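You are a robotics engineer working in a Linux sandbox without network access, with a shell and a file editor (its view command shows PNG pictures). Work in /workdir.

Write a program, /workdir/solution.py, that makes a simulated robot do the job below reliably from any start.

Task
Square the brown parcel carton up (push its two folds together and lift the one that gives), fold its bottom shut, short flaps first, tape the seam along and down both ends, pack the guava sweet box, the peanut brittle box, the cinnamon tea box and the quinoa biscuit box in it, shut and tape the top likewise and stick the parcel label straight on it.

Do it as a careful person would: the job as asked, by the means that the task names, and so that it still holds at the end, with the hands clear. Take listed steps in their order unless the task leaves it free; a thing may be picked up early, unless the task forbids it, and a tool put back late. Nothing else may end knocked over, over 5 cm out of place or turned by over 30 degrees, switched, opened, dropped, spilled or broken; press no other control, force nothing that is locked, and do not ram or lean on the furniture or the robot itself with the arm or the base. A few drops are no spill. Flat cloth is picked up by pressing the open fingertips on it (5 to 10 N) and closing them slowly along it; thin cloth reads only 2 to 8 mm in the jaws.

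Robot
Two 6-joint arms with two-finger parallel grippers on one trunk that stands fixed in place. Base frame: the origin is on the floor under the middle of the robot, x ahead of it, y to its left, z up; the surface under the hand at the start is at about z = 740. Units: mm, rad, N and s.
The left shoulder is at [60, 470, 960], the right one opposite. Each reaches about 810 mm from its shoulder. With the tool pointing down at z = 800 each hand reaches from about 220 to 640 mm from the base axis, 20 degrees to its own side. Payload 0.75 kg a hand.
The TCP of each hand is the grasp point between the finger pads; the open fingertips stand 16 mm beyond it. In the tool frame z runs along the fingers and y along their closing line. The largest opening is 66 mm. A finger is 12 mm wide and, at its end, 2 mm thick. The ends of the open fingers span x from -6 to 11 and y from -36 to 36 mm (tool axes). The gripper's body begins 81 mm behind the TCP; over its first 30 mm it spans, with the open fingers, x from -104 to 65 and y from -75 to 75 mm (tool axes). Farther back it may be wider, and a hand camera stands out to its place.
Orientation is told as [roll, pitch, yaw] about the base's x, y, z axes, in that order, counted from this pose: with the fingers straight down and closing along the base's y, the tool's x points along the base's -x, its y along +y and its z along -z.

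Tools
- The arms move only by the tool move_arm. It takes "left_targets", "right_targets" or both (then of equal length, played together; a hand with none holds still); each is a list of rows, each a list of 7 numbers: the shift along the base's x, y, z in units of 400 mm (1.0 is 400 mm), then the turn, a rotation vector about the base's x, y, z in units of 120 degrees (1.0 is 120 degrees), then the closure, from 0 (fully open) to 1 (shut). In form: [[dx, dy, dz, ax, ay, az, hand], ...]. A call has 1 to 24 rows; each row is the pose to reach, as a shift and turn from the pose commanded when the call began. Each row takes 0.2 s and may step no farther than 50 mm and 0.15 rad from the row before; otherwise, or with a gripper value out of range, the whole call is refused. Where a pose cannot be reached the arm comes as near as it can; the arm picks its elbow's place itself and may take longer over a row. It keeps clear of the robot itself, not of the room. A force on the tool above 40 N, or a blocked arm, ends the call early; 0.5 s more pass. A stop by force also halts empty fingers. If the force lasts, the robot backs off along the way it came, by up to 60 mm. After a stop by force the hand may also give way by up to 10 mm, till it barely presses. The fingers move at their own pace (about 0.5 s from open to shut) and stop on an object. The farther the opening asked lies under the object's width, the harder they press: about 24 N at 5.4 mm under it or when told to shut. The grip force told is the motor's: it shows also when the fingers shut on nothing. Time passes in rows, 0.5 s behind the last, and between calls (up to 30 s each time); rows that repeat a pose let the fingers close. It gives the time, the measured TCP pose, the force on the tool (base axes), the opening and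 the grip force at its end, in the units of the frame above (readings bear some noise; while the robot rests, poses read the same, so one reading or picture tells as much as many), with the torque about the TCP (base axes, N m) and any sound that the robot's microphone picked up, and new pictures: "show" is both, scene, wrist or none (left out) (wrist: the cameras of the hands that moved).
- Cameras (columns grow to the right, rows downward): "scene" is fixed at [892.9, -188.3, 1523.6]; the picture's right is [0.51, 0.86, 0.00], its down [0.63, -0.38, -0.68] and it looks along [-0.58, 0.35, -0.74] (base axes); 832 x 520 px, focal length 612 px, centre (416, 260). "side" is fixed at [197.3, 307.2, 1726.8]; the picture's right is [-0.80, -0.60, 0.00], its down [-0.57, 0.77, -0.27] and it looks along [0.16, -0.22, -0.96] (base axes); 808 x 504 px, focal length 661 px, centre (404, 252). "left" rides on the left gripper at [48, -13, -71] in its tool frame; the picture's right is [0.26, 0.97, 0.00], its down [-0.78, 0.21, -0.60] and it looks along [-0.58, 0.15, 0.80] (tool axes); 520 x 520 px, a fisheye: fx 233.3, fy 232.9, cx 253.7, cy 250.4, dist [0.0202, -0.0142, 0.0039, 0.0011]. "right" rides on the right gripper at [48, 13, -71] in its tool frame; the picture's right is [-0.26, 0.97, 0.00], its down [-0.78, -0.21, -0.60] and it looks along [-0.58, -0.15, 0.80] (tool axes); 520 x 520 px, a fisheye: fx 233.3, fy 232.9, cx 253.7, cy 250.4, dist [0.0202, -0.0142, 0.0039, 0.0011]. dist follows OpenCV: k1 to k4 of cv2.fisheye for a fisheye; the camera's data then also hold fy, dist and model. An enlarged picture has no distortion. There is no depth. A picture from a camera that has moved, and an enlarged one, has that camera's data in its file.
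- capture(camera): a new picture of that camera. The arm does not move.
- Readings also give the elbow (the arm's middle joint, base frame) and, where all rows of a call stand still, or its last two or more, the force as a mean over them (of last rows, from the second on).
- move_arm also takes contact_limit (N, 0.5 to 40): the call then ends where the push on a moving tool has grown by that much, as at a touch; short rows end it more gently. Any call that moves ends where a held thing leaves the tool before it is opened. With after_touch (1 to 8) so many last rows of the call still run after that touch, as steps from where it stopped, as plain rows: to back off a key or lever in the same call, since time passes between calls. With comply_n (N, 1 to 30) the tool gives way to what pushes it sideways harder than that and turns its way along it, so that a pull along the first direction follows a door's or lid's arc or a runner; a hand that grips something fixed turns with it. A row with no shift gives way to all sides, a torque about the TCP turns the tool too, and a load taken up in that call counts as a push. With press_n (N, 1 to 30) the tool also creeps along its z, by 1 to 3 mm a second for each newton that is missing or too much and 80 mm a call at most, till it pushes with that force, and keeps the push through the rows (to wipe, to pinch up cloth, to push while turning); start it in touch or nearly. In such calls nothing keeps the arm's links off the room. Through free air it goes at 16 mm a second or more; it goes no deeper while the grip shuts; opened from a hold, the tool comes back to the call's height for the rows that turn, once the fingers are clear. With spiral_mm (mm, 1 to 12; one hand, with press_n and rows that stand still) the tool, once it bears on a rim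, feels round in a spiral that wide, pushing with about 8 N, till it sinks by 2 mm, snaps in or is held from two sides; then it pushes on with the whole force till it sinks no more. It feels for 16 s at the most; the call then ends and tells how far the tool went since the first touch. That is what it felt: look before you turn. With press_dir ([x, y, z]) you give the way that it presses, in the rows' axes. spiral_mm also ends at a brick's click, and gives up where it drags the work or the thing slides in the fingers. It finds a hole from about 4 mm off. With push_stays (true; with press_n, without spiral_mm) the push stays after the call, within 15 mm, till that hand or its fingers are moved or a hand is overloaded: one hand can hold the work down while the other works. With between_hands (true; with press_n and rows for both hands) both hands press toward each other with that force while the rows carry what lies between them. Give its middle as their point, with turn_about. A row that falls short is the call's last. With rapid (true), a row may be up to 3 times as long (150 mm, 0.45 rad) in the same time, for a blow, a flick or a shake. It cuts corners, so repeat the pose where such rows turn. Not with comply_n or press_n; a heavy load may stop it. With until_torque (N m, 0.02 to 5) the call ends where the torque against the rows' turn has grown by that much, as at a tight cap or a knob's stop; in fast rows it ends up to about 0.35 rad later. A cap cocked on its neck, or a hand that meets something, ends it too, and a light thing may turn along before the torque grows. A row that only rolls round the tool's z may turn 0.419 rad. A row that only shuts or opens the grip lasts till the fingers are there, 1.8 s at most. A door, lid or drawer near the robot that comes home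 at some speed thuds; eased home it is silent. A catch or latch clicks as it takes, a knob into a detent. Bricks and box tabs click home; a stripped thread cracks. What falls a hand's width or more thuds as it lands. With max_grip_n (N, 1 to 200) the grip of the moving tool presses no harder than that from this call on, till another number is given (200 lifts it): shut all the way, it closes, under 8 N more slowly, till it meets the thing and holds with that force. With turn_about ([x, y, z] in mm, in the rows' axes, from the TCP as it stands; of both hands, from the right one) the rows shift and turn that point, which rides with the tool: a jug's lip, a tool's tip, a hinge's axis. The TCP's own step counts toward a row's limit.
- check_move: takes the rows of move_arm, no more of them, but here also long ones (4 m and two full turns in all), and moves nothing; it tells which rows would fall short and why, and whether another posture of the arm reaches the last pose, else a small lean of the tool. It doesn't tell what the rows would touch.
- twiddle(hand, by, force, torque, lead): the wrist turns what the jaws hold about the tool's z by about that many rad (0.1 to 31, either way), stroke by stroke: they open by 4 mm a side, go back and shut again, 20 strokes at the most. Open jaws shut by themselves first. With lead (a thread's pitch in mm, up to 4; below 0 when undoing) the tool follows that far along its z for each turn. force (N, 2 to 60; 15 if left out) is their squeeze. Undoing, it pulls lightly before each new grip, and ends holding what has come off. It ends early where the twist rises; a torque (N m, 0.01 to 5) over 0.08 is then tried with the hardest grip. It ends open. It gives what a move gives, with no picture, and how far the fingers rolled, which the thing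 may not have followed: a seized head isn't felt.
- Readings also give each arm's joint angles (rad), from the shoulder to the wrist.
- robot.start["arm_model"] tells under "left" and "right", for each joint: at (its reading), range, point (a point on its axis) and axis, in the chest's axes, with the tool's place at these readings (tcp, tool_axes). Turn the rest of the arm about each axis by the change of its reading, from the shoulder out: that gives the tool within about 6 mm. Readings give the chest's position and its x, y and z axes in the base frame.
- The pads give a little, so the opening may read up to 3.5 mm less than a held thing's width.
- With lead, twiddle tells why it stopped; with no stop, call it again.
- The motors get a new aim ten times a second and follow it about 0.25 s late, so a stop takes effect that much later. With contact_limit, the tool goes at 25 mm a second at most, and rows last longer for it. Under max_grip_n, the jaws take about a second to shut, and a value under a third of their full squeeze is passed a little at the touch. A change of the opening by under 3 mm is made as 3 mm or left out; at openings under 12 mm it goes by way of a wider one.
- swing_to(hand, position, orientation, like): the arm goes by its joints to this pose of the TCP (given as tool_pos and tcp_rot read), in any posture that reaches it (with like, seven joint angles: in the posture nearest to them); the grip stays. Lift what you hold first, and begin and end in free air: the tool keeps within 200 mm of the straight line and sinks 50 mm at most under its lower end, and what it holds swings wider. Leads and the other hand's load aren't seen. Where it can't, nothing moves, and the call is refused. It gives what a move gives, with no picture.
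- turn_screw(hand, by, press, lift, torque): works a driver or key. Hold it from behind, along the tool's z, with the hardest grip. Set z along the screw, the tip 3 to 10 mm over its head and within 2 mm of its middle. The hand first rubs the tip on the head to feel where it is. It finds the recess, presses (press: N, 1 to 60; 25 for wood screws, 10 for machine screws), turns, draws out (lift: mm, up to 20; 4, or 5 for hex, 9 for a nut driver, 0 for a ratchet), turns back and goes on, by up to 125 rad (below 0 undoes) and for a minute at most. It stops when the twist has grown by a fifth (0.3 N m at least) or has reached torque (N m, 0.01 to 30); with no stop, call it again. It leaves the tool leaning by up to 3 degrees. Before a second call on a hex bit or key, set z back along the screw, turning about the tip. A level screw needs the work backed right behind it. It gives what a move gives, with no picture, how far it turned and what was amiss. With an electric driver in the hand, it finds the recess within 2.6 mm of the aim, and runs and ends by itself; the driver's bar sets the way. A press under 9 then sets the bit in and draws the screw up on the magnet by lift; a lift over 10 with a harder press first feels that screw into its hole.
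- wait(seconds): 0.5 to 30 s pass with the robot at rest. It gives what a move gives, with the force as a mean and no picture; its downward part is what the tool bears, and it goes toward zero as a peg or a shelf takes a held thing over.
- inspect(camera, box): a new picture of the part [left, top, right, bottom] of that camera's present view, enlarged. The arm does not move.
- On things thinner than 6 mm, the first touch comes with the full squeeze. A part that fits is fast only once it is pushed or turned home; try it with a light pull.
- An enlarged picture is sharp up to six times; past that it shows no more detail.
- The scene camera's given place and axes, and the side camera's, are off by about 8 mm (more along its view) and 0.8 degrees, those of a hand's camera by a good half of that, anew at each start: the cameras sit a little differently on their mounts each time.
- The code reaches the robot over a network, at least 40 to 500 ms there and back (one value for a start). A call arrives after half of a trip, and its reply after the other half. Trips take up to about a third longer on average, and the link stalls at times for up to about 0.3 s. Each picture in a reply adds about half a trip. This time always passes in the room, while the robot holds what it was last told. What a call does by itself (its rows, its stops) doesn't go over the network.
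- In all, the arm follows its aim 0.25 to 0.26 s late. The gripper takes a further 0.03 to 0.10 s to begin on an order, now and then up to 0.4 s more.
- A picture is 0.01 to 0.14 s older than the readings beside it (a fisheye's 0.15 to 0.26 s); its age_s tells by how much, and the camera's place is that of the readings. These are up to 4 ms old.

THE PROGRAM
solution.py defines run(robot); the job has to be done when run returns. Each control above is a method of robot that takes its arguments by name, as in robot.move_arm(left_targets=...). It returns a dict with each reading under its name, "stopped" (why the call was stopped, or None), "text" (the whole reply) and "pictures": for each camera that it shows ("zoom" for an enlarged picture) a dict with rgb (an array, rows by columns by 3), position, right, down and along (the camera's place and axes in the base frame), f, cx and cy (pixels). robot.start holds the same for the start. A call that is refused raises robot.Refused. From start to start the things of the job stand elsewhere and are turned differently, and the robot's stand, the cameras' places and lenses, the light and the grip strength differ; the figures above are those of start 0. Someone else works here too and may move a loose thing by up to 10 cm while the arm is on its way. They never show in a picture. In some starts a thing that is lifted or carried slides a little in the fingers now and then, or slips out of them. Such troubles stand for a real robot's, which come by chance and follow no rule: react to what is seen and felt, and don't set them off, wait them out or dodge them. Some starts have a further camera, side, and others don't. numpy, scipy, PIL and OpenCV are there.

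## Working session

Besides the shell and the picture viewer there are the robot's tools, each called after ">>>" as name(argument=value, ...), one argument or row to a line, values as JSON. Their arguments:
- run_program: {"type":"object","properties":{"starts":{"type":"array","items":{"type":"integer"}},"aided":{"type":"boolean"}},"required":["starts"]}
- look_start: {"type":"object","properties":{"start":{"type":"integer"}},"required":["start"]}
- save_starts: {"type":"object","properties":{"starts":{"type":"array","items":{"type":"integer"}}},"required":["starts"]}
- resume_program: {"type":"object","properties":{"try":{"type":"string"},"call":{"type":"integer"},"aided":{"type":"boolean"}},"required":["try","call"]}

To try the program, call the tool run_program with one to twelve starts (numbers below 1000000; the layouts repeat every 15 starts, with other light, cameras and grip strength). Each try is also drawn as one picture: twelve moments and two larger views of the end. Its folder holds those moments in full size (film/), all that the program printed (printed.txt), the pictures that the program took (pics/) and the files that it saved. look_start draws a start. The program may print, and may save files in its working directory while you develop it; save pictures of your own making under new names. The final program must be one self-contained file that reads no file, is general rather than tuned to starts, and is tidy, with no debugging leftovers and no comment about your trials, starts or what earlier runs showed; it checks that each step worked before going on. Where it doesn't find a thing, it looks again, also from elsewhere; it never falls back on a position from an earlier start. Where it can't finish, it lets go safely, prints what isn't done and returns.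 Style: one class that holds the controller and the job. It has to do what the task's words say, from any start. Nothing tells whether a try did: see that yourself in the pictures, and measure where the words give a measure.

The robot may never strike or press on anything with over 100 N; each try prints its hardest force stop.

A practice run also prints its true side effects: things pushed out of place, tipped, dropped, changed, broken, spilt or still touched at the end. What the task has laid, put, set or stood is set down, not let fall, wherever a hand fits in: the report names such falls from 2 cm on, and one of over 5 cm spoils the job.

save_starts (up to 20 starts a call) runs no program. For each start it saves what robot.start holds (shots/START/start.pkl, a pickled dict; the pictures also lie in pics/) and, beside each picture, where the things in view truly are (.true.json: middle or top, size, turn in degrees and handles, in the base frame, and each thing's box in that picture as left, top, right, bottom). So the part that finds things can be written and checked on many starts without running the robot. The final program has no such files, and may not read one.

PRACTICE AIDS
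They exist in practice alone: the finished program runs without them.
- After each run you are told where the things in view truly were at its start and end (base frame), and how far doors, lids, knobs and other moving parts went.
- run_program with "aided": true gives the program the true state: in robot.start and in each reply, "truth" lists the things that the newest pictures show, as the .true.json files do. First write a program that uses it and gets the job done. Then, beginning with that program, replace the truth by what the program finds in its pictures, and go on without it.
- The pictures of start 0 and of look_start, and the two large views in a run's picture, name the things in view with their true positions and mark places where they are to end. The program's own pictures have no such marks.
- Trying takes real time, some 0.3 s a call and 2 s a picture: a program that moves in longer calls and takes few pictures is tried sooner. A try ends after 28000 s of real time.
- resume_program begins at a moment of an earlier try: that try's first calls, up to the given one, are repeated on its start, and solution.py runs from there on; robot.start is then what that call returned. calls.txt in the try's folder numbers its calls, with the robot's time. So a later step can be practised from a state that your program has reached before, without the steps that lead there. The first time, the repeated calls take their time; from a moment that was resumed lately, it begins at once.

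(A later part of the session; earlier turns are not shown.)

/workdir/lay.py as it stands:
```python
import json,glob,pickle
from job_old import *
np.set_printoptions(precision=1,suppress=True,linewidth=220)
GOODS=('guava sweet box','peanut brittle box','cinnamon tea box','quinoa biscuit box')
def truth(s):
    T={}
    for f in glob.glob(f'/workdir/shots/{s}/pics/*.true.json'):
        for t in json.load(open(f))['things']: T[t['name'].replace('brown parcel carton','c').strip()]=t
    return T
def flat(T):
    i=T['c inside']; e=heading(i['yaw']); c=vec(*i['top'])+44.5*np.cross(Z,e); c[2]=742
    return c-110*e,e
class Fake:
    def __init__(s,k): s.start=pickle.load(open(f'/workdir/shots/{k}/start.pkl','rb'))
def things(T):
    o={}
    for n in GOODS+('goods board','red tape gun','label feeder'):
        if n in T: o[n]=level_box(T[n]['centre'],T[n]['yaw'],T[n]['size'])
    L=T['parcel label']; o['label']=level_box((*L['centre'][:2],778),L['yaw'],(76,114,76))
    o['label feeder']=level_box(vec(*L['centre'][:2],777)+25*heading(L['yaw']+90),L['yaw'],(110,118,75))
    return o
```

```bash
cd /workdir; cat src/15_sight.py src/20_survey.py
```

```text
    # ------------------------------------------------------------------ finding things

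    def unhidden(self, view):
        """The rays of a view's pixels in the base frame, and which pixels the arms leave free."""
        if "free" not in view:
            rows, columns = view["rgb"].shape[:2]
            pixels = np.stack(np.meshgrid(np.arange(columns), np.arange(rows)), -1)
            rays = (camera_rays(view, pixels) @ view["R"].T).astype(np.float32)
            free = (np.linalg.norm(pixels - view["centre"], axis=-1) < 1.1 * view["focal"][0])
            for hand, q, grip in view["arms"]:
                for *centre, radius in self.balls(hand, q + self.zero[hand], grip, loaded=hand != view["hand"]):
                    way = centre - view["p"]
                    distance = np.linalg.norm(way)
                    if distance > radius + 22:
                        free &= rays @ way.astype(np.float32) < np.sqrt(distance ** 2 - (radius + 2) ** 2)
            view["rays"], view["free"] = rays, free
        return view["rays"], view["free"]

    def balance(self, hand, views):
        """Takes a camera's colour cast from the grey table, the coolest of the common colours on it."""
        spots = np.stack(np.meshgrid(np.arange(350, 600, 10.0), np.arange(-500, 800, 10.0), TABLE), -1).reshape(-1, 3)
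        colours = []
        for view in views:
            columns, rows = np.clip(project(view, spots), 0, len(view["rgb"]) - 1).astype(int).T
            colours += [c / c.mean() for c in view["rgb"][rows, columns][self.unhidden(view)[1][rows, columns]]
                        if 60 < c.min() and c.max() < 235]
        colours.sort(key=lambda c: c[0] / c[2])
        self.tint[hand] = np.median(colours[len(colours) // 10:len(colours) * 4 // 10], 0)

    def evidence(self, view, colour):
        """For each pixel, how far it speaks for (up to 1) or against (down to -1) a colour; glare says nothing."""
        rgb, free = cv2.GaussianBlur(view["rgb"].astype(np.float32), (0, 0), 0.7), self.unhidden(view)[1]
        if colour is None:
            return np.clip((rgb.min(2) - 225) / 10, -1, 1) * free
        cast = 1 + (self.tint[view["hand"]] - 1) * np.clip((255 - rgb) / 90, 0, 1)
        hue, saturation, value = cv2.split(cv2.cvtColor((rgb / cast).astype(np.float32), cv2.COLOR_RGB2HSV))
        match = np.minimum((colour[1] - np.abs(wrap(hue - colour[0]))) / 4, (saturation - colour[2]) / 0.1)
        return np.clip(match, np.clip((rgb.min(2) - 220) / 20, -1, 0), 1) * np.clip((value - 20) / 25, 0, 1) * free

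    def learn(self, view, faces):
        """The same, from the colours that a view has just inside and just outside the outline of some faces."""
        mask, free = self.silhouette(view, faces), self.unhidden(view)[1]
        depth = cv2.distanceTransform(mask, cv2.DIST_L2, 3) - cv2.distanceTransform(1 - mask, cv2.DIST_L2, 3)
        bins = (np.sqrt(view["rgb"] / 256) * 32).astype(int) @ (1024, 32, 1)
        inside, outside = (ndimage.gaussian_filter(np.bincount(bins[zone & free], minlength=32 ** 3)
                                                   .reshape(32, 32, 32) / (np.sum(zone & free) + 50), 0.7).ravel()
                           for zone in ((depth > 2) & (depth < 40), (depth < -2) & (depth > -18)))
        return ((inside - outside) / (inside + outside + 1e-4))[bins].astype(np.float32) * free

    @staticmethod
    def silhouette(view, faces):
        mask = np.zeros(view["rgb"].shape[:2], np.uint8)
        for face in np.round(16 * np.clip(project(view, faces), -500, 1000)).astype(np.int32):
            cv2.fillPoly(mask, [face], 1, shift=4)
        return mask

    def agreement(self, views, maps, faces):
        """The evidence inside the silhouettes of some faces."""
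        masks = (self.silhouette(view, faces) for view in views)
        return sum(cv2.mean(evidence, mask)[0] * cv2.countNonZero(mask) for evidence, mask in zip(maps, masks))

    def sharpness(self, views, maps, faces):
        """How clearly the outline of some faces shows: 1 at best, 0 or less where it doesn't."""
        contrast, length = 0.0, 150.0
        for view, evidence in zip(views, maps):
            mask, brush = self.silhouette(view, faces), np.ones((9, 9), np.uint8)
            band = 2.0 * mask - cv2.erode(mask, brush) - cv2.dilate(mask, brush)
            contrast, length = contrast + (band * evidence).sum(), length + np.abs(band * evidence).sum()
        return contrast / length

    @staticmethod
    def climb(merit, start, steps, finest):
        """The nearest maximum of a function, by trying steps that are halved in turn."""
        best, steps = (merit(start), start), np.diag(steps)
        while steps[0, 0] >= finest:
            before = best[0]
            for step in steps:
                best = max([best] + [(merit(x), x) for x in (best[1] + step, best[1] - step)], key=lambda t: t[0])
            if best[0] <= before:
                steps = steps / 2
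        return best

    def search(self, views, maps, shape, near, radius):
        """The place in a circle at which a shape fits best, as seen from above."""
        cell, reach = 5.0, np.linalg.norm(shape[..., :2], axis=-1).max() + 20
        half, count = int(reach / cell), int((radius + reach) / cell)
        x, y = np.meshgrid(*(c + cell * np.arange(-count, count + 1) for c in near[:2]))
        plane = np.stack([x, y, np.full_like(x, TABLE + shape[..., 2].max())], -1)
        seen = [cv2.remap(evidence, project(view, plane).astype(np.float32), None, cv2.INTER_LINEAR)
                for view, evidence in zip(views, maps)]
        above = sum(seen) / (sum(map(np.abs, seen)) + 0.5)
        allowed, found = np.hypot(x - near[0], y - near[1]) <= radius, []
        for yaw in range(-90, 90, 9):
            template = np.zeros((2 * half + 1,) * 2, np.uint8)
            for face in np.round(placed((0, 0, yaw), shape)[..., :2] / cell + half).astype(np.int32):
                cv2.fillPoly(template, [face], 1)
            ring = cv2.dilate(template, np.ones((7, 7), np.uint8)) - template
            score = cv2.filter2D(above, -1, template / template.sum() - 0.6 * ring / ring.sum()) - 9 * ~allowed
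            found.append((score.max(), x.flat[score.argmax()], y.flat[score.argmax()], yaw))
        return vec(*max(found)[1:])

    def fit(self, views, maps, shapes, starts):
        """Where one of some shapes agrees best with the evidence, and which."""
        return max(((*self.climb(lambda place: self.agreement(views, maps, placed(place, shape)),
                                 start, vec(4, 4, 2), 0.25), index)
                    for index, shape in enumerate(shapes) for start in starts), key=lambda fit: fit[0])[1:]

    def find(self, name, views, shapes, radius=130.0):
        """Finds a thing around its noted place and tells which of some shapes it has; None if it doesn't show."""
        maps, near = [self.evidence(view, COLOURS[name]) for view in views], self.places[name]
        place, index = self.fit(views, maps, shapes, [near, self.search(views, maps, self.shapes[name], near, radius)])
        faces = placed(place, shapes[index])
        self.share = (self.agreement(views, [np.maximum(evidence, 0) for evidence in maps], faces)
                 / (self.agreement(views, [np.abs(evidence) for evidence in maps], faces) + 200))
        maps = [self.learn(view, faces) for view in views]
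        place, index = self.fit(views, maps, shapes, [place])
        self.quality = self.sharpness(views, maps, placed(place, shapes[index]))
        if self.quality < 0.45 or self.share < 0.2:
            return None
        self.note(name, vec(*place[:2], near[2] + wrap(place[2] - near[2], 180)), shapes[index])
        return index

    def note(self, name, place, shape):
        self.places[name], self.shapes[name] = vec(*place), shape
        self.things[name] = bounds(place, BULK.get(name, shape))

    def watch(self, hand, target, distance=330.0, way=None, leans=(25, 40, 55, 10)):
        """Takes a hand to where its camera sees a point well."""
        way = bearing(target - self.shoulder(hand)) if way is None else way

        def path(form):
            R = slanted(form[1], way + form[0], 180)
            return [reaching(target - form[2] * R[:, 2], R, CAMERA, grip=OPEN)]

        forms = product((0, 20, -20, 45, -45), leans, (distance, distance + 60))
        self.travel(hand, path(self.choose(hand, path, forms, enough=25.0, grip=OPEN, fingers=True)))

    def locate(self, name, shapes=None, hands=HANDS):
        """Looks for a thing, from other sides and farther off if need be, and tells which shape it has."""
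        target, near = self.things[name].centre, 180 + 0.9 * np.linalg.norm(self.things[name].half)
        for swing in (0, 35, -35):
            for h in hands:
                self.watch(h, target, near + 2 * abs(swing), bearing(target - self.shoulder(h)) + swing)
            index = self.find(name, [self.look(h) for h in hands], shapes or [self.shapes[name]], 130 + 4 * abs(swing))
            if index is not None:
                return index
        raise Trouble(f"the {name} cannot be found")

    def confirm(self, name, hands, tolerance):
        """A last look from close by; raises Trouble if a thing isn't where it was."""
        place, shape = self.places[name], self.shapes[name]
        if self.find(name, [self.look(h) for h in hands], [shape]) is not None:
            if np.abs(placed(self.places[name], shape) - placed(place, shape)).max() > tolerance:
                raise Trouble(f"the {name} has moved")
            self.note(name, place, shape)

    # ------------------------------------------------------------------ survey

    def tour(self):
        """Looks at the table with both hands from many sides and calibrates on those pictures."""
        self.move(*(Step(vec(330, -300 * side_of(h), 1040), DOWN, joints=True) for h in HANDS))
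        for h in HANDS:
            self.sync(h)
        views = []
        for pair in zip(*TOUR.values()):
            self.move(*(Step(vec(x, y, z), turn(np.cross(heading(way), Z), lean) @ turn(Z, spin) @ DOWN, joints=True)
                        for x, y, z, lean, way, spin in pair), dwell=2)
            views += [self.look(h) for h in HANDS]
        if self.calibrate(views) < 300:
            raise Trouble("the cameras' pictures do not fit together")
        for h in HANDS:
            self.aim[h] = self.aim[h] + self.zero[h]
            self.balance(h, [view for view in views if view["hand"] == h])
        return views

    def survey(self):
        """Finds all things of the job."""
        views = self.tour()
        wanted = [("carton", tube_shape(2), 200, "left"), ("gun", GUN_HANDLE, 500, "left"),
                  ("label", label_shape(LABEL_HEIGHT), 0, "right")]
        for name, shape, y, hand in wanted + [(name, goods_shape(name, BOARD), -130, "right") for name in GOODS]:
            self.note(name, (440, y, 0), shape)
            if self.find(name, views, [shape], 330) is None:
                self.locate(name, hands=[hand])
        places = np.array([self.places[name] for name in GOODS])
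        yaw = bearing(sum(heading(2 * place[2]) for place in places)) / 2
        self.note("board", (*places[:, :2].mean(0), yaw), block((-110, -85, 0), (110, 85, BOARD)))
        return True

    def free_space(self, name, place, shape):
        """How far a shape at a place stays from all other things."""
        points = placed(place, shape).reshape(-1, 3)
        return min(box_distance(box, points).min() for other, box in self.things.items()
                   if other not in (name, "table"))
```

```bash
cd /workdir; cat src/30_carton.py
```

```text
    # ------------------------------------------------------------------ squaring and turning the carton

    def touch(self, point, R, push=None, grip=None, spot=TIP):
        """A waypoint that is told in the carton's frame, with heights from its rim."""
        place = self.places["carton"]
        M = turn(Z, place[2])
        return reaching(placed(place, point + self.rim * Z), M @ R, spot, grip=grip,
                        push=None if push is None else M @ push)

    def square(self):
        """Lines the flat carton up with the hands and opens it. Tells whether it is square."""
        angles = (2, 20, 40, 55, 70, 84, 96)
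        angle = angles[self.locate("carton", [tube_shape(a) for a in angles])]
        if angle > 80:
            return True
        place = self.places["carton"]
        spots = [SQUARING + vec(x, y, 0) for x, y in product(range(0, -61, -10), range(-20, 61, 10))]
        goal = max(spots, key=lambda spot: min(12, *(self.free_space("carton", (*spot[:2], yaw), tube_shape(2))
                                                     for yaw in np.linspace(place[2], spot[2], 4)))
                   - 0.03 * np.linalg.norm(spot - SQUARING))
        if angle == 2 and np.linalg.norm((goal - place)[:2]) > 18:
            self.drag(goal[:2] - place[:2])
        elif angle == 2 and abs(goal[2] - place[2]) > 9:
            self.swivel(goal[2] - place[2])
        else:
            self.push_folds(angle)
        return False

    def drag(self, shift):
        """Slides the flat carton along under the left fingertips."""
        place, R = self.places["carton"], slanted(0, 0, 180)
        start = vec(0, -5, 11)
        way = turn(Z, -place[2]) @ vec(*shift, 0)
        path = [self.touch(start + 70 * Z, R, grip=OPEN), self.touch(start + 6 * Z, R), self.touch(start, R, -7 * Z),
                self.touch(start, R, 4 * unit(way) - 7 * Z), self.touch(start + way, R),
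                self.touch(start + way, R, -5 * Z), self.touch(start + way + 8 * Z, R, 0 * Z)]
        self.travel("left", path)
        self.confirm("carton", HANDS, 12)
        self.move(path[1:], pace=12)
        self.move(self.touch(start + way + 70 * Z, R))
        self.note("carton", place + vec(*shift, 0), tube_shape(2))

    def swivel(self, degrees):
        """Turns the flat carton between two fingertips."""
        def path(hand, form):
            R, inward = slanted(*form), side_of(hand) * Y
            return [self.touch(turn(Z, f * degrees) @ (vec(-15, 0, z) - (187 + gap) * inward),
                               turn(Z, f * degrees / 2) @ R, force * turn(Z, f * degrees) @ inward, SHUT)
                    for f, gap, z, force in ((0, 10, 70, 0), (0, 9, 12, 0), (0, 7, 5, 0), (0, 0, 5, 4), (0.25, 0, 5, 4),
                                             (0.5, 0, 5, 4), (0.75, 0, 5, 4), (1.05, 0, 5, 4), (1.05, 8, 6, 0),
                                             (1.05, 10, 70, 0))]

        paths = []
        for h in HANDS:
            forms = product((28, 42, 56), [side_of(h) * way for way in (90, 60, 30, 0, -25)], (180, 135, 225, 90, 270))
            paths.append(path(h, self.choose(h, lambda form: path(h, form), forms, skip=("carton", *HANDS), grip=SHUT)))
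            self.travel(h, paths[-1])
        self.confirm("carton", HANDS, 8)
        self.move(*(steps[1] for steps in paths), pace=15)
        self.move(*(steps[2:-1] for steps in paths), pace=7)
        self.move(*(steps[-1] for steps in paths))
        self.note("carton", self.places["carton"] + vec(0, 0, degrees), tube_shape(2))

    def push_folds(self, start):
        """Pushes the two folds together, lifts the right one, and bends on so far that the walls spring back square."""
        def folds(angle, force, gap=0.0, lift=0.0, rise=0.0):
            reach = 112 + 75 * np.cos(np.radians(min(angle, 90))) + gap
            left, right = vec(0, reach, 3), vec(0, -reach, 6 + 150 * np.sin(np.radians(min(angle, 90))) + lift)
            left = vec(0, -108, 4) + turn(X, max(angle - 90, 0)) @ (left - vec(0, -108, 4))
            way = unit(right - left)
            leans = np.interp(angle, (0, 45), (lean, 45)), 27 + 0.42 * min(angle, 90)
            return (self.touch(left + rise * Z, slanted(leans[0], -90, -90), force * (way if angle > 90 else -Y), SHUT),
                    self.touch(right + rise * Z, slanted(leans[1], 90, 90), -force * way, SHUT))

        lean = 45 if box_distance(self.things["gun"], placed(self.places["carton"], vec(0, 305, 30))) > 25 else 28
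        arc = ((15, 12), (25, 9), (35, 6), (45, 5), (55, 4), (65, 3), (75, 3), (90, 3), (100, 6), (110, 6), (120, 6),
               (130, 6), (140, 6), (140, 6), (140, 6), (130, 5), (120, 4), (110, 3), (100, 3), (90, 2))
        arc = [folds(angle, force) for angle, force in arc if angle > start]
        for h, path in zip(HANDS, zip(folds(start, 0, 12, rise=70), folds(start, 0), *arc)):
            self.travel(h, path)
        self.confirm("carton", HANDS, 7)
        self.move(*folds(start, 0, 9, rise=7), pace=15)
        self.move(*zip(folds(start, 0, 6), folds(start, 3)), pace=3, dwell=2)
        if start < 10:
            self.move(*zip(folds(2, 6, lift=2), folds(2, 8, lift=10), folds(2, 25, lift=10)), pace=3, dwell=4)
        self.move(*zip(*arc), pace=7, dwell=1)
        self.move(*zip(folds(90, 0, 25), folds(90, 0, 40, rise=50)), pace=10)
        self.note("carton", self.places["carton"], tube_shape(84))

    def stand_up(self, lying, rim, goal):
        """Takes the lying carton by its upper near flap and stands it on its far end. Tells whether it stands."""
        standing = standing_shape(rim, 0, 0, 0, 0)
        if self.locate("carton", [lying, standing]) == 1:
            self.rim = rim
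            return True
        self.rim, place = 0.0, self.places["carton"]
        pinch, middle = vec(-71.5, -6 * (rim == INVERTED), 155), placed(place, 79 * Z)

        def path(form):
            R = tool_axes(heading(form[0]), y=form[1] * Z)
            steps = [self.touch(pinch - back * R[:, 2] + up * Z, R, grip=grip)
                     for back, up, grip in ((80, 22, OPEN), (30, 22, OPEN), (0, 0, OPEN))]
            for f, up in ((0, 25), (0.2, 22), (0.4, 22), (0.6, 22), (0.8, 22), (1, 18), (1, -1)):
                now, tilt = place + (goal - place) * f, np.radians(90 * f)
                M = turn(Z, now[2]) @ turn(Y, 90 * f) @ turn(Z, -place[2])
                centre = placed(now, (up + (rim - 50.5) * np.sin(tilt) + 79 * np.cos(tilt)) * Z)
                steps.append(Step(centre + M @ (steps[2].p - middle), M @ steps[2].R))
            return steps + [Step(steps[-1].p - 95 * steps[-1].R[:, 2], steps[-1].R)]

        steps = path(self.choose("left", path, product((25, 35, 15, 0, -15), (1, -1)), skip=("carton", "right")))
        self.make_way("right")
        self.travel("left", steps)
        self.confirm("carton", ["left"], 12)
        self.move(steps[1:3], pace=15, dwell=2)
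        self.grasp("left", "carton", 1.0, 6.0)
        self.move(steps[3], pace=10)
        self.move(steps[4:-2], pace=20, dwell=2)
        self.move(steps[-2], pace=5, dwell=2)
        self.release("left", 0.6)
        self.move(steps[-1])
        self.note("carton", goal, standing)
        return False

    def tip_over(self):
        """Lays the inverted carton on its side, open end near, between both hands. Tells whether it lies."""
        lying = tube_shape(90, 179.0)
        if self.locate("carton", [standing_shape(INVERTED, 90, 90, 90, 90), lying]) == 1:
            return True

        def path(hand, form):
            inward, steps = side_of(hand) * Y, []
            for tilt, up, gap, force in ((0, 30, 30, 0), (0, 0, 8, 0), (0, 0, 0, 9), (0, 15, 0, 9), (15, 15, 0, 9),
                                         (30, 15, 0, 9), (45, 15, 0, 9), (60, 15, 0, 9), (75, 15, 0, 9), (90, 15, 0, 9),
                                         (90, -2, 0, 9), (90, 0, 3, 0), (90, 20, 30, 0)):
                height = up + 126.5 * np.cos(np.radians(tilt)) + 79 * np.sin(np.radians(tilt)) - INVERTED
                side = turn(Y, tilt + form[1]) @ -Z
                R = tool_axes(inward - side * np.tan(np.radians(form[0])), x=side)
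                point = height * Z + turn(Y, tilt) @ vec(-44, 0, 15) - (114 + gap + form[0] / 10) * inward
                steps.append(self.touch(point, R, force * inward, 0.3, FINGERTIP * Z))
            return steps

        paths = []
        for h in HANDS:
            forms = product((0, 12), range(-45, 315, 30))
            paths.append(path(h, self.choose(h, lambda form: path(h, form), forms, skip=("carton", *HANDS), grip=0.3)))
            self.travel(h, paths[-1])
        for part, pace in ((slice(1, 2), 15), (slice(2, 3), 3), (slice(3, 4), 6), (slice(4, 10), 12), (slice(10, 11), 5),
                           (slice(11, 12), 3), (slice(12, 13), 15)):
            self.move(*(steps[part] for steps in paths), pace=pace, spin=0.08, dwell=1)
        self.note("carton", self.places["carton"], lying)
        return False

    def shift_carton(self, goal, flap):
        """Slides the standing carton to a place by a flap that stands up."""
        place, shape, out = self.places["carton"], self.shapes["carton"], vec(*FLAPS[flap], 0)
        pinch = out * vec(77, 112, 0) + 26 * Z
        way = turn(Z, -place[2]) @ vec(*(goal - place)[:2], 0)
        drag = (0.7 + 0.5 * len(self.packed)) * unit(way)

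        def path(form):
            R, M = tool_axes(leaning(np.cross(Z, out), form[0]), y=form[1] * out), turn(Z, goal[2] - place[2])
            return [self.touch(pinch - 85 * R[:, 2], R, grip=0.4), self.touch(pinch, R),
                    self.touch(way + M @ pinch, M @ R, drag), self.touch(way + M @ (pinch - 85 * R[:, 2]), M @ R)]

        steps = path(self.choose("left", path, product((0, -20, 20), (1, -1)), skip=("carton", "right")))
        self.travel("left", steps)
        self.move(steps[1], pace=12, dwell=1)
        self.grasp("left", "carton", 1.0, 6.0)
        self.move([Step(push=steps[2].push), steps[2], Step(push=0 * Z)], pace=8, spin=0.05, dwell=1)
        self.release("left", 0.4)
        self.move(steps[3])
        self.note("carton", goal, shape)

    # ------------------------------------------------------------------ flaps

    def on(self, flap, angle, radius, R, off=1.0, along=0.0, force=0.0, down=0.0):
        """The waypoint at which the shut fingers push on a flap."""
        point, normal = on_flap(flap, angle, radius, along)
        return self.touch(point + off * normal, R, -force * normal - down * Z, SHUT)

    def centred(self, goal, flap):
        """Tells whether the standing carton is at a place; slides it there if not."""
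        off = self.places["carton"] - goal
        if np.linalg.norm(off[:2]) < 12 and abs(off[2]) < 5:
            return True
        self.shift_carton(goal, flap)
        return False

    def fold_short(self):
        """Folds both short flaps in, each against the other's push. Tells whether they are."""
        states = ((0, 0), (50, 50), (50, 0), (0, 50))
        state = states[self.locate("carton", [standing_shape(self.rim, *angles, 0, 0) for angles in states])]
        if state == (50, 50):
            return True
        if not self.centred(STATION, "near" if state[0] else "left"):
            return False
        paths = []
        for h, R in zip(HANDS, (slanted(25, -90, -90), slanted(55, 90, 0))):
            paths.append([self.on(h, 0, 62, R, 24), self.on(h, 0, 62, R, 8)]
                         + [self.on(h, angle, radius - angle / 30, R, 2, force=2) for angle, radius, _ in FLAP_ARC]
                         + [self.on(h, 50, 50, R, 2), self.on(h, 30, 80, R, 30), self.on(h, 0, 100, R, 25)])
            self.travel(h, paths[-1])
        self.move(*(steps[1:-3] for steps in paths), pace=5, dwell=2)
        self.move(*(steps[-3:] for steps in paths), pace=15)
        self.note("carton", self.places["carton"], standing_shape(self.rim, 50, 50, 0, 0))
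        return False

    def crease_short(self, flap):
        """Bends a short flap on into the carton, so that it stays low."""
        self.locate("carton")
        arc = ((45, 56), (70, 50), (90, 46), (110, 44), (125, 44), (137, 44))

        def path(roll):
            R = slanted(0, 0, roll)
            return ([self.touch(on_flap(flap, 45, 56)[0] * vec(1, 1, 0) + 105 * Z, R, grip=SHUT), self.on(flap, 45, 56, R, 8)]
                    + [self.on(flap, angle, radius, R, 0, down=3) for angle, radius in arc]
                    + [self.on(flap, 115, 44, R, 0), self.on(flap, 90, 44, R, 0), self.on(flap, 90, 44, R, 100)])

        steps = path(self.choose("left", path, (252, 132, 240, 120), skip=("carton", "right"), grip=SHUT))
        self.travel("left", steps)
        self.move(steps[1], pace=20)
        self.move(steps[2:-3], pace=8, dwell=2)
        short = self.lag("left")[2]
        self.move(steps[-3:], pace=15)
        angles = (SHORT_REST, 50 if flap == "left" else SHORT_REST)
        self.note("carton", self.places["carton"], standing_shape(self.rim, *angles, 0, 0))
        return short < 12

    def fold_long(self):
        """Folds the long flaps over the short ones, which the open left fingers hold down meanwhile."""
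        states = ((0, 0), (0, LONG_REST), (LONG_REST, LONG_REST))
        shapes = [standing_shape(self.rim, SHORT_REST, SHORT_REST, *angles) for angles in states]
        state = states[self.locate("carton", shapes)]
        if state[0]:
            return True
        if not self.centred(STATION, "far" if state[1] else "near"):
            return False
        M = turn(Z, self.places["carton"][2])
        wedge, upright, near, far = vec(46, 0, -6), slanted(6, 0, 180), slanted(60, 60, 210), slanted(30, -125, 225)
        over = self.touch(wedge - 115 * upright[:, 2], upright, 0 * Z, OPEN)
        near_arc = [self.on("near", angle, radius, near, 1, -62, force) for angle, radius, force in FLAP_ARC]
        far_arc = [self.on("far", angle, radius, far, 1, -15, force, 1) for angle, radius, force in FLAP_ARC]
        self.travel("left", [over, self.touch(wedge, upright), *far_arc])
        self.travel("right", [self.on("near", 0, 62, near, 18, -62), *near_arc])
        self.move(self.touch(wedge - 30 * upright[:, 2], upright))
        self.move(self.touch(wedge, upright, -Z), pace=5, dwell=2)
        for step in near_arc:
            self.move(Step(push=-step.push * vec(1, 1, 0) - Z), step, pace=6)
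        self.move(right=Step(push=-10 * Z), dwell=2)
        self.note("carton", self.places["carton"], shapes[1])
        if self.lag("right")[2] > 12:
            raise Trouble("the near flap is jammed")
        self.move(Step(grip=0.3), dwell=2)
        self.move(over._replace(grip=0.3), pace=15)
        self.move([self.on("far", 0, radius, far, off, -15) for radius, off in ((115, -22), (110, 14), (62, 12))])
        for step in far_arc:
            self.move(step, Step(push=-0.7 * step.push * vec(1, 1, 0) - 10 * Z), pace=6)
        self.move(Step(push=-6 * Z), dwell=2)
        if self.lag("left")[2] > 12:
            raise Trouble("the far flap is jammed")
        self.move(*([self.on(flap, 50, 52, R, 2, along), self.on(flap, 45, 70, R, 38, along)]
                    for flap, R, along in (("far", far, -15), ("near", near, -62))), pace=10)
        self.note("carton", self.places["carton"], shapes[2])
        return False
```

```bash
cd /workdir; cat src/40_tape.py src/50_pack.py src/60_run.py
```

```text
    # ------------------------------------------------------------------ tape

    def taped(self):
        """Looks at the seam from both ends and tells for each half whether tape covers it and runs down the end."""
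        shapes = [standing_shape(self.rim, 90, 90, angle, angle) for angle in (90, LONG_REST)]
        if self.locate("carton", shapes) == 1:
            return False, False
        place, views = self.places["carton"], []
        for h in HANDS:
            self.watch(h, placed(place, vec(0, -70 * side_of(h), self.rim)), 270, place[2] + 90 * side_of(h), (45, 58))
            views.append(self.look(h))
        return tuple(self.tape_shows(view, -side_of(h)) for h, view in zip(HANDS, views))

    def tape_shows(self, view, end):
        spots = [(y, 2) for y in range(5, 106, 10)] + [(114, -z) for z in (8, 18, 28, 38)]
        points = np.array([[[x, end * y, self.rim + z] for x in range(-60, 61, 6)] for y, z in spots], float)
        pixels = project(view, placed(self.places["carton"], points)).astype(np.float32)
        red, _, blue = cv2.remap(view["rgb"], pixels, None, cv2.INTER_LINEAR).astype(float).transpose(2, 0, 1)
        depth = np.log((red + 8) / (blue + 8))
        beside = np.median(np.c_[depth[:, :4], depth[:, -4:]], axis=1)
        self.bands = np.minimum(depth[:, 8:10].mean(1), depth[:, 11:13].mean(1)) - beside
        return bool(np.all(self.bands > 0.12))

    def gun_grasp(self, up, lean, **more):
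        place = self.places["gun"]
        return Step(placed(place, GUN_GRASP + up * Z), slanted(lean, place[2], 0), **more)

    def take_gun(self):
        self.locate("gun", hands=["left"])
        self.travel("left", [self.gun_grasp(80, 42, grip=0.2), self.gun_grasp(0, 42)])
        self.confirm("gun", ["left"], 6)
        self.move(self.gun_grasp(0, 42), pace=12, dwell=2)
        self.grasp("left", "gun", 16, 27)
        self.hold = GUN_HOLD
        origin, axes = gun_in_hand(self.hold)
        self.load["left"] = np.c_[origin + GUN_BALLS[:, :3] @ axes.T, GUN_BALLS[:, 3]]
        del self.things["gun"]
        self.move([self.gun_grasp(60, 42, push=GUN_WEIGHT * Z), self.gun_grasp(230, 42)], pace=15)

    def put_gun_back(self):
        self.travel("left", [self.gun_grasp(200, 43), self.gun_grasp(0, 43)])
        self.move(self.gun_grasp(35, 43), pace=15)
        self.move(self.gun_grasp(1, 43, push=0 * Z), pace=5, dwell=2)
        self.release("left", 0.3)
        self.move(self.gun_grasp(90, 43), pace=15)
        self.note("gun", self.places["gun"], GUN_HANDLE)

    def see_gun(self):
        """Sees by its red hub how the gun sits in the hand."""
        view = self.look("left")
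        red, (p, R) = self.evidence(view, COLOURS["gun"]), view["tool"]
        hub = np.array([[GUN_HUB + 37.5 * heading(degrees) for degrees in range(0, 360, 15)]])

        def merit(hold):
            origin, axes = gun_in_hand(hold)
            return (self.agreement([view], [red], p + (origin + hub @ axes.T) @ R.T)
                    - 40 * np.sum(((hold - GUN_HOLD) / vec(12, 3, 4, 5)) ** 2))

        self.quality, self.hold = self.climb(merit, self.hold, vec(4, 2, 2, 2), 0.25)
        if self.quality < 2000:
            raise Trouble("the tape gun has shifted in the hand")

    def roll(self, y, z, slant, force=0.0, normal=Z):
        """The waypoint that has the gun's roller over the seam, its handle slanted to the left by some degrees."""
        origin, axes = gun_in_hand(self.hold)
        gun = turn(Y, np.interp(slant, (-24, -12), (-4, 0))) @ turn(X, -slant) @ np.stack([-Z, -Y, -X], 1)
        return self.touch(vec(0, y, z), gun @ axes.T, GUN_WEIGHT * Z - force * normal, spot=origin + axes @ GUN_ROLLER)

    def tape(self):
        """Tapes the halves of the seam that lack tape. Tells whether none does."""
        halves = self.taped()
        if all(halves):
            return True
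        self.take_gun()
        for done, half in zip(halves, (self.tape_left, self.tape_right)):
            if not done:
                half()
                self.move(right=[Step(self.aimed("right")[0] + 15 * Z, push=0 * Z),
                                 Step(self.aimed("right")[0] + vec(-15, -35, 55))], pace=12)
                self.note("carton", self.places["carton"], standing_shape(self.rim, 90, 90, 90, 90))
        self.put_gun_back()
        return False

    def tape_left(self):
        """The right hand holds both flaps down; the roller runs from the middle to the left end and down it."""
        hold, R = vec(0, -88, 2), slanted(54, 90, 0)
        down = [self.touch(hold + vec(0, back, up), R, -force * Z, grip)
                for back, up, force, grip in ((-20, 95, 0, 0.05), (0, 52, 0, 0.05), (0, 35, 2, 0.05), (0, 18, 4, 0.2),
                                              (0, 0, 10, 0.3))]
        self.travel("left", [self.roll(150, 110, 20), self.roll(0, 14, 10), self.roll(124, -48, 85)])
        self.see_gun()
        self.travel("right", down)
        self.move(right=down[1], pace=15)
        self.move(right=down[2:], pace=6, dwell=2)
        if self.lag("right")[2] > 12:
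            raise Trouble("the flaps do not go down")
        self.move([self.roll(40, 60, 12), self.roll(4, 26, 10)], pace=20)
        self.move(self.roll(4, 14, 10, 6), pace=4, dwell=1)
        self.move([self.roll(80, 14, 10, 6), self.roll(104, 14, 40, 6)], pace=6, spin=0.06, dwell=1)
        edge = [(vec(0, np.sin(a), np.cos(a)), slant, force)
                for a, slant, force in ((0, 55, 4), (0.52, 65, 3), (1.05, 75, 3), (1.57, 85, 5))]
        self.move([self.roll(109 + 14.5 * n[1], 14.5 * n[2], slant, force, n) for n, slant, force in edge],
                  pace=3, spin=0.06, dwell=1)
        self.move([self.roll(123, z, 85, 6, Y) for z in (-8, -48)], pace=4, dwell=1)
        self.move([self.roll(150, -46, 75), self.roll(200, 20, 50), self.roll(240, 70, 25)], pace=12)

    def tape_right(self):
        """The right hand holds the near flap; the roller runs up the right end, then on along the seam."""
        def twist():
            return vec(*self.reading["left_wrist_torque"]) @ self.pose("left")[1][:, 2]

        hold, R = vec(-58, -75, 2), slanted(58, 48, 20)
        down = [self.touch(hold + vec(back, back, up), R, -force * Z, 0.7)
                for back, up, force in ((-15, 50, 0), (0, 12, 0), (0, 0, 12))]
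        self.travel("left", [self.roll(150, 110, 20), self.roll(0, 40, 10), self.roll(-134, -46, -24)])
        self.see_gun()
        self.travel("right", down)
        self.move(right=down[1:], pace=7, dwell=2)
        self.move([self.roll(*where) for where in ((0, 45, 10), (-100, 34, 0), (-135, 22, -12), (-140, -13, -24),
                                                   (-134, -46, -24))], pace=15, dwell=1)
        free, y = twist(), -110.0
        self.move(self.roll(y, -46, -24, 8, -Y), pace=3, dwell=1)
        for z in (-46, -46, -34, -22, -10, 0):
            y += np.clip(3.5 * (5 - (free - twist()) / 0.1), -4, 6)
            self.move(self.roll(y, z, -24, 8, -Y), pace=3, dwell=1)
        self.move([self.roll(-130, 2, -24), self.roll(-122, 20, -10), self.roll(-104, 22, 5)], pace=6)
        self.move(self.roll(-104, 14, 10, 6), pace=3, dwell=1)
        self.move(self.roll(35, 14, 10, 6), pace=8, dwell=1)
        self.move([self.roll(45, 42, 10), self.roll(120, 100, 20), self.roll(220, 110, 20)], pace=15)

    # ------------------------------------------------------------------ packing

    @staticmethod
    def by_box(box, form, up=0.0, aside=0 * Z, grip=None):
        """The waypoint at which a hand holds a box: form is its lean, the end it faces and its shift from the middle."""
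        lean, end, shift = form
        along, top = end * box.axes[:, 0], box.axes[:, 2]
        R = tool_axes(along * np.tan(np.radians(lean)) - top, x=along)
        return reaching(box.centre - shift * along + (box.half[2] - 20) * top + up * Z + aside, R, FINGERTIP * Z, grip=grip)

    def box_at(self, name, place, foot):
        return level_box(placed(place, (foot + GOODS[name][2] / 2) * Z), place[2], GOODS[name])

    def slot(self, name, form):
        """The waypoints that lower a box, tilted clear of the flaps, into its quarter of the carton."""
        far, left = list(product((1, -1), (1, -1)))[list(GOODS).index(name)]
        place, half = self.places["carton"], vec(*GOODS[name]) / 2
        M = turn(Z, place[2]) @ turn(Y, -21 * far)
        foot = placed(place, vec(19 * far, 48 * left, CARTON_FLOOR))
        box = Box(foot + M @ vec(far * half[1], 0, half[2]), M @ turn(Z, 90 * left), half)
        return [self.by_box(box, (form[0], 1, form[2]), up, out * far * heading(place[2]))
                for up, out in ((205, -10), (140, -10), (105, 5), (85, 5), (55, -4), (35, -4), (12, 0), (-1, 0))]

    def carry(self, hand, name, box, form, steps):
        """Takes a box and sets it down along some waypoints."""
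        grasp = [self.by_box(box, form, 60, grip=OPEN), self.by_box(box, form)]
        self.travel(hand, grasp)
        self.confirm(name, [hand], 5)
        self.move(**{hand: grasp[1]}, pace=12, dwell=2)
        width = GOODS[name][1]
        self.grasp(hand, name, width - 7, width + 5, max_grip_n=8)
        del self.things[name]
        ends = [box.centre + end * (box.half[0] - 20) * box.axes[:, 0] for end in (1, -1)]
        self.load[hand] = np.c_[(ends - grasp[1].p) @ grasp[1].R, (32, 32)]
        self.move(**{hand: self.by_box(box, form, 60)}, pace=15)
        self.travel(hand, steps)
        self.move(**{hand: steps[1:-1]}, pace=12, dwell=1)
        self.move(**{hand: steps[-1]}, pace=4, dwell=2)
        self.release(hand, 1 - (width + 7) / 66)
        self.move(**{hand: [Step(steps[-1].p + 30 * Z), steps[0]]}, pace=15)

    def pack(self, name):
        """Brings a box a step nearer to its place in the carton. Tells whether it is there."""
        self.locate("carton")
        if not self.centred(PACKING, "left"):
            return False
        finder = "left" if self.places[name][1] > 20 else "right"
        self.make_way(HANDS[finder == "left"])
        foot = (BOARD, 0.0)[self.locate(name, [goods_shape(name, BOARD), goods_shape(name, 0.0)], [finder])]
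        box, forms = self.box_at(name, self.places[name], foot), [(10, 1, 12), (10, -1, 12)]

        def room(hand, box, form):
            return self.room(hand, [self.by_box(box, form, 60), self.by_box(box, form)], (name, *HANDS), OPEN, True, 0)

        form = max(forms, key=lambda form: room("left", box, form))
        if room("left", box, form) < 5:
            self.hand_over(name, box, lambda box: max(room("left", box, form) for form in forms), room)
            return False
        self.make_way("right")
        self.carry("left", name, box, form, self.slot(name, form))
        self.packed.append(name)
        return True

    def hand_over(self, name, box, suits, room):
        """The right hand sets a box down where the left one can take it."""
        spots = [vec(*spot) for spot in product((385, 410), (90, 70, 110, 50), (100, 70, 130))]
        spots = [spot for spot in spots if self.free_space(name, spot, goods_shape(name, 0.0)) > 8]
        boxes = [(spot, self.box_at(name, spot, 0.0)) for spot in spots]
        boxes = [(suits(there), spot, there) for spot, there in boxes]
        best = -np.inf, None
        for lean, end in product((0, 15, -15, 28, -28), (1, -1)):
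            here = room("right", box, (lean, end, 0))
            for (fits, spot, there), other in product(boxes, (1, -1)):
                if min(here, fits, 8) > best[0]:
                    score = min(here, fits, 8, room("right", there, (lean, other, 0)))
                    best = max(best, (score, ((lean, end, 0), spot, there, (lean, other, 0))), key=lambda t: t[0])
        if best[0] < 0:
            raise Trouble(f"neither hand can take the {name}")
        form, spot, there, last = best[1]
        self.make_way("left")
        self.carry("right", name, box, form, [self.by_box(there, last, up) for up in (60, 12, -1)])
        self.note(name, spot, goods_shape(name, 0.0))

    # ------------------------------------------------------------------ label

    def stick_label(self):
        """The right hand draws the label off its feeder and lays it on the top; the left one pins and presses it."""
        self.locate("carton")
        self.make_way("left")
        self.locate("label", hands=["right"])
        place = self.places["label"]

        def pinch(form, pitch):
            return turn(Y, pitch) @ tool_axes(heading(form[0]), y=form[1] * Z)

        def take(form):
            R = turn(Z, place[2]) @ pinch(form, 15)
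            spot = placed(place, vec(-43, 0, LABEL_HEIGHT))
            return [reaching(spot - 50 * R[:, 2] + 10 * Z, R, grip=0.55), reaching(spot - 25 * R[:, 2], R), reaching(spot, R)
                    ] + [reaching(spot - back * heading(place[2]) + up * Z, R) for back, up in ((10, 3), (40, 15), (45, 150))]

        def lay(form):
            return [self.touch(vec(-33, y, z), turn(Z, 90) @ pinch(form, pitch))
                    for y, z, pitch in ((-27, 90, 15), (-27, 50, 15), (-35, 32, 20), (-40, 17, 26), (-43, 11, 28))]

        forms = [form for form in product((0, 10, -10, 20, -20), (1, -1)) if self.ease("right", lay(form))[0] > 8]
        form = self.choose("right", take, forms, skip=("label", "left"), grip=0.55)
        steps = take(form)
        self.travel("right", steps)
        self.confirm("label", ["right"], 5)
        self.move(right=steps[1:3], pace=8, dwell=2)
        self.grasp("right", "label", -1.0, 4.0)
        self.move(right=steps[3], pace=2)
        self.move(right=steps[4], pace=5)
        self.move(right=steps[5], pace=15)
        steps, R = lay(form), slanted(15, -90, -90)
        self.travel("right", steps)
        self.move(right=steps[1], pace=12)
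        self.move(right=steps[2:], pace=3, dwell=2)
        pin = [self.touch(vec(-33, 18, up), R, -force * Z, SHUT) for up, force in ((50, 0), (12, 0), (2, 7))]
        self.travel("left", pin)
        self.move(pin[1:], pace=6, dwell=2)
        self.release("right", 0.8)
        self.move(right=Step(steps[-1].p - 42 * heading(self.places["carton"][2] + 90)), pace=3)
        self.move(right=Step(steps[-1].p - 90 * heading(self.places["carton"][2] + 90) + 50 * Z), pace=15)
        for x, y in product((-10, -56), (45, 0, -45)):
            here = self.aimed("left")[0]
            self.move([Step(here + 10 * Z, push=0 * Z), self.touch(vec(x, y, 12), R)], pace=15)
            self.move(self.touch(vec(x, y, 2), R, -7 * Z), pace=5, dwell=2)
        self.move([Step(self.aimed("left")[0] + 10 * Z, push=0 * Z), pin[0]], pace=15)
        return True

    # ------------------------------------------------------------------ the job

    def grasp(self, hand, name, least, most, **options):
        self.move(**{hand: Step(grip=SHUT)}, dwell=6, **options)
        if not least <= self.width(hand) <= most:
            self.release(hand, OPEN)
            raise Trouble(f"the {hand} hand has missed the {name}")
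        self.holding[hand] = name

    def release(self, hand, grip):
        self.holding.pop(hand, None)
        self.load[hand] = np.zeros((0, 4))
        self.move(**{hand: Step(grip=grip)}, dwell=3, max_grip_n=200)

    def make_way(self, hand):
        self.travel(hand, [Step(vec(300, -400 * side_of(hand), 1100), DOWN, OPEN)])

    def withdraw(self):
        """After a mishap: takes the load off both hands and lifts them clear."""
        for h in HANDS:
            p, R = self.aimed(h)
            self.move(**{h: Step(push=0 * Z)})

    def until(self, step, tries):
        """Repeats a step till it tells that its work is done."""
        reason = "it does not come out right"
        for _ in range(tries):
            try:
                if step():
                    return
            except Trouble as trouble:
                reason = str(trouble)
                self.withdraw()
        raise Trouble(reason)

    def steps(self):
        """What has to be done, the step that does it and how often that may be taken."""
        def shut(end):
            return [(f"fold the {end}'s short flaps", self.fold_short, 6),
                    *((f"crease the {end}'s {h} flap", lambda h=h: self.crease_short(h), 3) for h in HANDS),
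                    (f"fold the {end}'s long flaps", self.fold_long, 6), (f"tape the {end}", self.tape, 5)]

        return [("find the things", self.survey, 2), ("square the carton", self.square, 10),
                ("stand it bottom up", lambda: self.stand_up(tube_shape(84), INVERTED, STATION), 5), *shut("bottom"),
                ("lay it on its side", self.tip_over, 4),
                ("stand it upright", lambda: self.stand_up(tube_shape(90, 179.0), UPRIGHT, PACKING), 5),
                *((f"pack the {name}", lambda name=name: self.pack(name), 8) for name in GOODS), *shut("top"),
                ("stick the label on", self.stick_label, 3)]

    def work(self):
        steps = self.steps()
        for done, (_, step, tries) in enumerate(steps):
            try:
                self.until(step, tries)
            except Trouble as trouble:
                print(f"Stopped, since {trouble}. Not done:", "; ".join(what for what, *_ in steps[done:]))
                break
        for h in HANDS:
            self.make_way(h)


def run(robot):
    ParcelPacker(robot).work()
```

```bash
cd /workdir; cat dv.py dry.py build.py tours.py
```

```text
"""dev wrapper: logging, checkpoints, truth"""
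import sys,time,pickle,os,glob,copy,traceback
sys.path.insert(0,'/workdir')
from job import *
np.set_printoptions(precision=1,suppress=True,linewidth=220)
DRY=bool(os.environ.get('DRY'))
NOCK=('robot','t0','T','strict')
def true_place(T,name):
    if name=='gun':
        g=T.get('red tape gun'); return g and vec(*(g['centre']+turn(Z,g['yaw'])@vec(-86.5,-17,0))[:2],g['yaw'])
    if name=='label':
        g=T.get('parcel label'); return g and vec(*g['centre'][:2],g['yaw']+90)
    if name in GOODS:
        g=T.get(name); return g and vec(*g['centre'][:2],g['yaw'])
    th=next((T[k]['now'] if 'back' not in k else 180-T[k]['now'] for k in('c left wall','c right wall','c back wall') if k in T),90); t=np.radians(th)
    s=vec(-np.cos(t),np.sin(t),0); o=vec(np.sin(t),np.cos(t),0)
    mid={'front':-75*s-2*Y,'back':75*s+2*Y,'left':110*X+2*o,'right':-110*X-2*o}; m=[];w=[]
    for k,p in mid.items():
        n='c' if k=='front' else f'c {k} wall'
        if n in T: m.append(p); w.append(T[n]['centre'])
        for e,sg in(('top',1),('bottom',-1)):
            n=f'c {k} {e} flap'
            if n in T: m.append(p+sg*Z*(50.5 if k in('front','back') else 47)); w.append(T[n]['pivot'])
    if len(m)<3: return None
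    m=np.array(m); w=np.array(w,float); R=Rotation.align_vectors(w-w.mean(0),m-m.mean(0))[0].as_matrix()
    return vec(*(w.mean(0)-R@m.mean(0))[:2],bearing(R[:,0])-90)
def angles(T):
    g=lambda k:('%.0f'%T[k]['now'] if k in T else '?')
    return f"wall {g('c left wall')}/{g('c right wall')} "+' '.join(e[0]+':'+','.join(g(f'c {w} {e} flap') for w in('left','right','front','back')) for e in('bottom','top'))
class D(ParcelPacker):
    strict=True
    def __init__(s,robot,ck=None):
        s.t0=time.time(); s.T={}; s.ncall=0; s.stage=0; super().__init__(robot)
        if ck:
            f=ck if ck.endswith('.ck') else None
            for g in ([] if f else glob.glob(f'/workdir/runs/*/{ck}*.ck')):
                r=pickle.load(open(g,'rb'))['reading']
                if np.abs(vec(*r['left_tool_pos'],*r['right_tool_pos'])-vec(*robot.start['left_tool_pos'],*robot.start['right_tool_pos'])).max()<.6 and abs(r['clock']-robot.start['clock'])<1.5: f=g
            print('resume',f); s.__dict__.update(pickle.load(open(f,'rb'))); s.reading=robot.start
    def say(s,*a): print(f'{s.ncall:4d}',*a)
    def call(s,name,**a):
        r=super().call(name,**a); s.ncall+=1
        if name!='capture': s.T={}
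        for t in r.get('truth') or []: s.T[t['name'].replace('brown parcel carton','c').strip()]=t
        if r.get('stopped'): s.say('!!',r['stopped'])
        heard=[l for l in r.get('text','').split('\n') if 'heard' in l]
        if name=='move_arm':
            with open('moves.txt','a') as f:
                fr=sys._getframe(1)
                while fr.f_code.co_name in('play','move','call'): fr=fr.f_back
                print(s.ncall,fr.f_code.co_name,fr.f_lineno,*heard,end=' ',file=f)
            s.pending=[h for h in HANDS if h+'_targets' in a]
        return r
    def play(s,rows,options):
        try: super().play(rows,options)
        finally:
            with open('moves.txt','a') as f:
                M=turn(Z,-s.places['carton'][2]) if 'carton' in s.places else np.eye(3); o=placed(s.places.get('carton',(0,0,0)),s.rim*Z)
                for h in rows:
                    p,R=s.pose(h); print('|',h[0],M@(p+R@TIP-o),'lag',M@s.lag(h),'F',M@vec(*s.reading[h+'_wrist_force']),'w',s.width(h),end=' ',file=f)
                print(file=f)
    def look(s,hand):
        v=super().look(hand); v['n']=s.ncall
        ok,png=cv2.imencode('.png',v['rgb'][...,::-1])
        pickle.dump(({k:x for k,x in v.items() if k!='rgb'},png,s.state(),dict(s.T)),open(f'view{s.ncall:04d}.pkl','wb')); return v
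    def state(s): return {k:v for k,v in s.__dict__.items() if k not in NOCK}|{'reading':{k:v for k,v in s.reading.items() if k not in('pictures','truth')}}
    def find(s,name,views,shapes,radius=130.0):
        old=s.places[name]; i=super().find(name,views,shapes,radius); t=true_place(s.T,name); e=''
        if t is not None: e=s.places[name]-t; e[2]=wrap(e[2],180)
        s.say(' ',sys._getframe(1).f_code.co_name[:4],name[:6],i,s.places[name],'moved',s.places[name]-old,'err',e,'q%.0f s%.0f'%(100*s.quality,100*s.share),angles(s.T) if name=='carton' and s.T else '')
        return i
    def see_gun(s):
        try: super().see_gun()
        finally: s.say('  hold',s.hold,'%.0f'%s.quality)
    def tape_shows(s,view,end):
        r=super().tape_shows(view,end); s.say('  tape',r,np.round(100*s.bands).astype(int)); return r
    def withdraw(s):
        s.say('TROUBLE',sys.exc_info()[1],[(f.name,f.lineno) for f in traceback.extract_tb(sys.exc_info()[2])][1:4])
        if s.strict and 'moved' not in str(sys.exc_info()[1]): raise StopIteration
        super().withdraw()
    def go(s,last=99):
        steps=s.steps(); what='end'
        try:
            while s.stage<min(len(steps),last):
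                what,step,tries=steps[s.stage]; s.say(f'== {s.stage} {what} t={s.reading["clock"]:.0f}/{time.time()-s.t0:.0f}')
                if not DRY: pickle.dump(s.state(),open(f's{s.stage:02d}_{s.ncall}.ck','wb'))
                s.until(step,tries); s.stage+=1
            if not DRY: pickle.dump(s.state(),open(f's{s.stage:02d}_{s.ncall}.ck','wb'))
            if s.stage==len(steps): [s.make_way(h) for h in HANDS]
        except (Trouble,StopIteration) as e: s.say('FAILED',what,e)
        s.say('END stage',s.stage,f't={s.reading["clock"]:.0f}')
def quiet(robot,ck=None,last=99,strict=True,cls=None):
    """runs with the log in log.txt and only its gist printed"""
    import contextlib
    with open('log.txt','w',buffering=1) as f, contextlib.redirect_stdout(f):
        try: d=(cls or D)(robot,ck); d.strict=strict; d.go(last)
        except Exception: traceback.print_exc(file=f)
    L=open('log.txt').read().split('\n'); print('\n'.join(l[:200] for l in L if any(k in l for k in('TROUBLE','FAILED','END','Error','!!'))))
import os,sys,io,contextlib
os.environ['DRY']='1'
from dv import *
import lay
from multiprocessing import Pool
class Dry(D):
    def joints(s,h): return s.aim[h] if hasattr(s,'aim') and h in s.aim else s.read_joints(h)
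    def sync(s,h): pass
    def look(s,h): return dict(hand=h)
    def tour(s): s.move(*(Step(vec(330,-300*side_of(h),1040),DOWN,joints=True) for h in HANDS)); return []
    def find(s,name,views,shapes,radius=130.):
        if s.stage==0: p=true_place(s.T0,name); p[2]=wrap(p[2],180); s.note(name,p,shapes[0]); return 0
        if name=='carton' and JIT: s.note(name,s.places[name]+s.rng.uniform(-1,1,3)*JIT*vec(1,1,.4),s.shapes[name])
        return next((i for i,x in enumerate(shapes) if x.shape==s.shapes[name].shape and np.allclose(x,s.shapes[name])),len(shapes)-1)
    def confirm(s,*a): pass
    def see_gun(s): pass
    def tape_shows(s,v,e): return True
    def width(s,h): return 66
    def grasp(s,h,name,*a,**k): s.move(**{h:Step(grip=1-(a[0]+a[1])/132)}); s.holding[h]=name
    def play(s,rows,options):
        s.ncall+=1; worst=(999,'',''); lim=(999,)
        for i in range(len(next(iter(rows.values())))):
            for h,path in rows.items(): s.aim[h],s.grip[h],s.push[h]=path[i]
            for h in rows:
                worst=min(worst,(*s.clearance(h,s.aim[h],skip=('carton',),fingers=False),h)); q=s.aim[h]
                lim=min(lim,(150*np.minimum(q-JOINT_RANGE[:,0],JOINT_RANGE[:,1]-q).min(),'lim',h),(605.9-np.linalg.norm(s.arm_chain(h,q)[0][3]-s.shoulder(h)),'reach',h))
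        fr=sys._getframe(1)
        while fr.f_code.co_name in('play','move','call'): fr=fr.f_back
        for w in (worst,lim):
            if w[0]<8: s.say('   near %.0f'%w[0],*w[1:],fr.f_code.co_name,fr.f_lineno)
        s.reading=dict(s.reading,clock=s.reading['clock']+.2*(i+1)+1.0,left_wrist_torque=[0,0,0])
        if 'tape_right'==fr.f_code.co_name and np.linalg.norm(s.push['left'][:2])>5: s.reading['left_wrist_torque']=list(-.5*s.pose('left')[1][:,2])
JIT=float(os.environ.get('JIT',0))
def one(k):
    f=(glob.glob(f'/workdir/runs/054_start{k}/views.pkl')+glob.glob(f'/workdir/runs/011_start{k}/views.pkl'))[0]
    o=io.StringIO()
    with contextlib.redirect_stdout(o):
        R=lay.Fake(k); R.Refused=KeyError; d=Dry(R); d.T0=pickle.load(open(f,'rb'))[4]; d.rng=np.random.default_rng(k); d.go()
    return o.getvalue()
if __name__=='__main__':
    ks=[int(a) for a in sys.argv[1:]] or range(15)
    for k,o in zip(ks,Pool(2).map(one,ks)):
        print('--- start',k); print(o if len(ks)==1 else '\n'.join(l for l in o.split('\n') if '==' not in l and l))
import glob,sys
s=''.join(open(f).read() for f in sorted(glob.glob('/workdir/src/*.py')))
open('/workdir/job.py','w').write(s)
from job import *
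import pickle,time,lay,glob,os
np.set_printoptions(precision=1,suppress=True,linewidth=220)
def load(s):
    f=(glob.glob(f'/workdir/runs/054_start{s}/views.pkl')+glob.glob(f'/workdir/runs/011_start{s}/views.pkl'))[0]
    key,zero,mount,views,T=pickle.load(open(f,'rb'))
    d=ParcelPacker(lay.Fake(s))
    for i,v in enumerate(views):
        v.setdefault('arms',[(w['hand'],w['q'],0) for w in views[i//2*2:i//2*2+2]]); d.place(v)
    if not os.path.exists(f+'.cal'): d.calibrate(views); pickle.dump((d.zero,d.mount,d.shift),open(f+'.cal','wb'))
    d.zero,d.mount,d.shift=pickle.load(open(f+'.cal','rb')); [d.place(v) for v in views]
    for h in HANDS: d.balance(h,[v for v in views if v['hand']==h])
    A,e=lay.flat(T); g=T['red tape gun']; tr={'carton':(*(A+185*e)[:2],bearing(e)+90),'gun':(*(g['centre']+turn(Z,g['yaw'])@vec(-91,-13,0))[:2],g['yaw']),'label':(*T['parcel label']['centre'][:2],T['parcel label']['yaw']+90)}
    for n in GOODS: tr[n]=(*T[n]['centre'][:2],T[n]['yaw'])
    return d,views,tr,T
```

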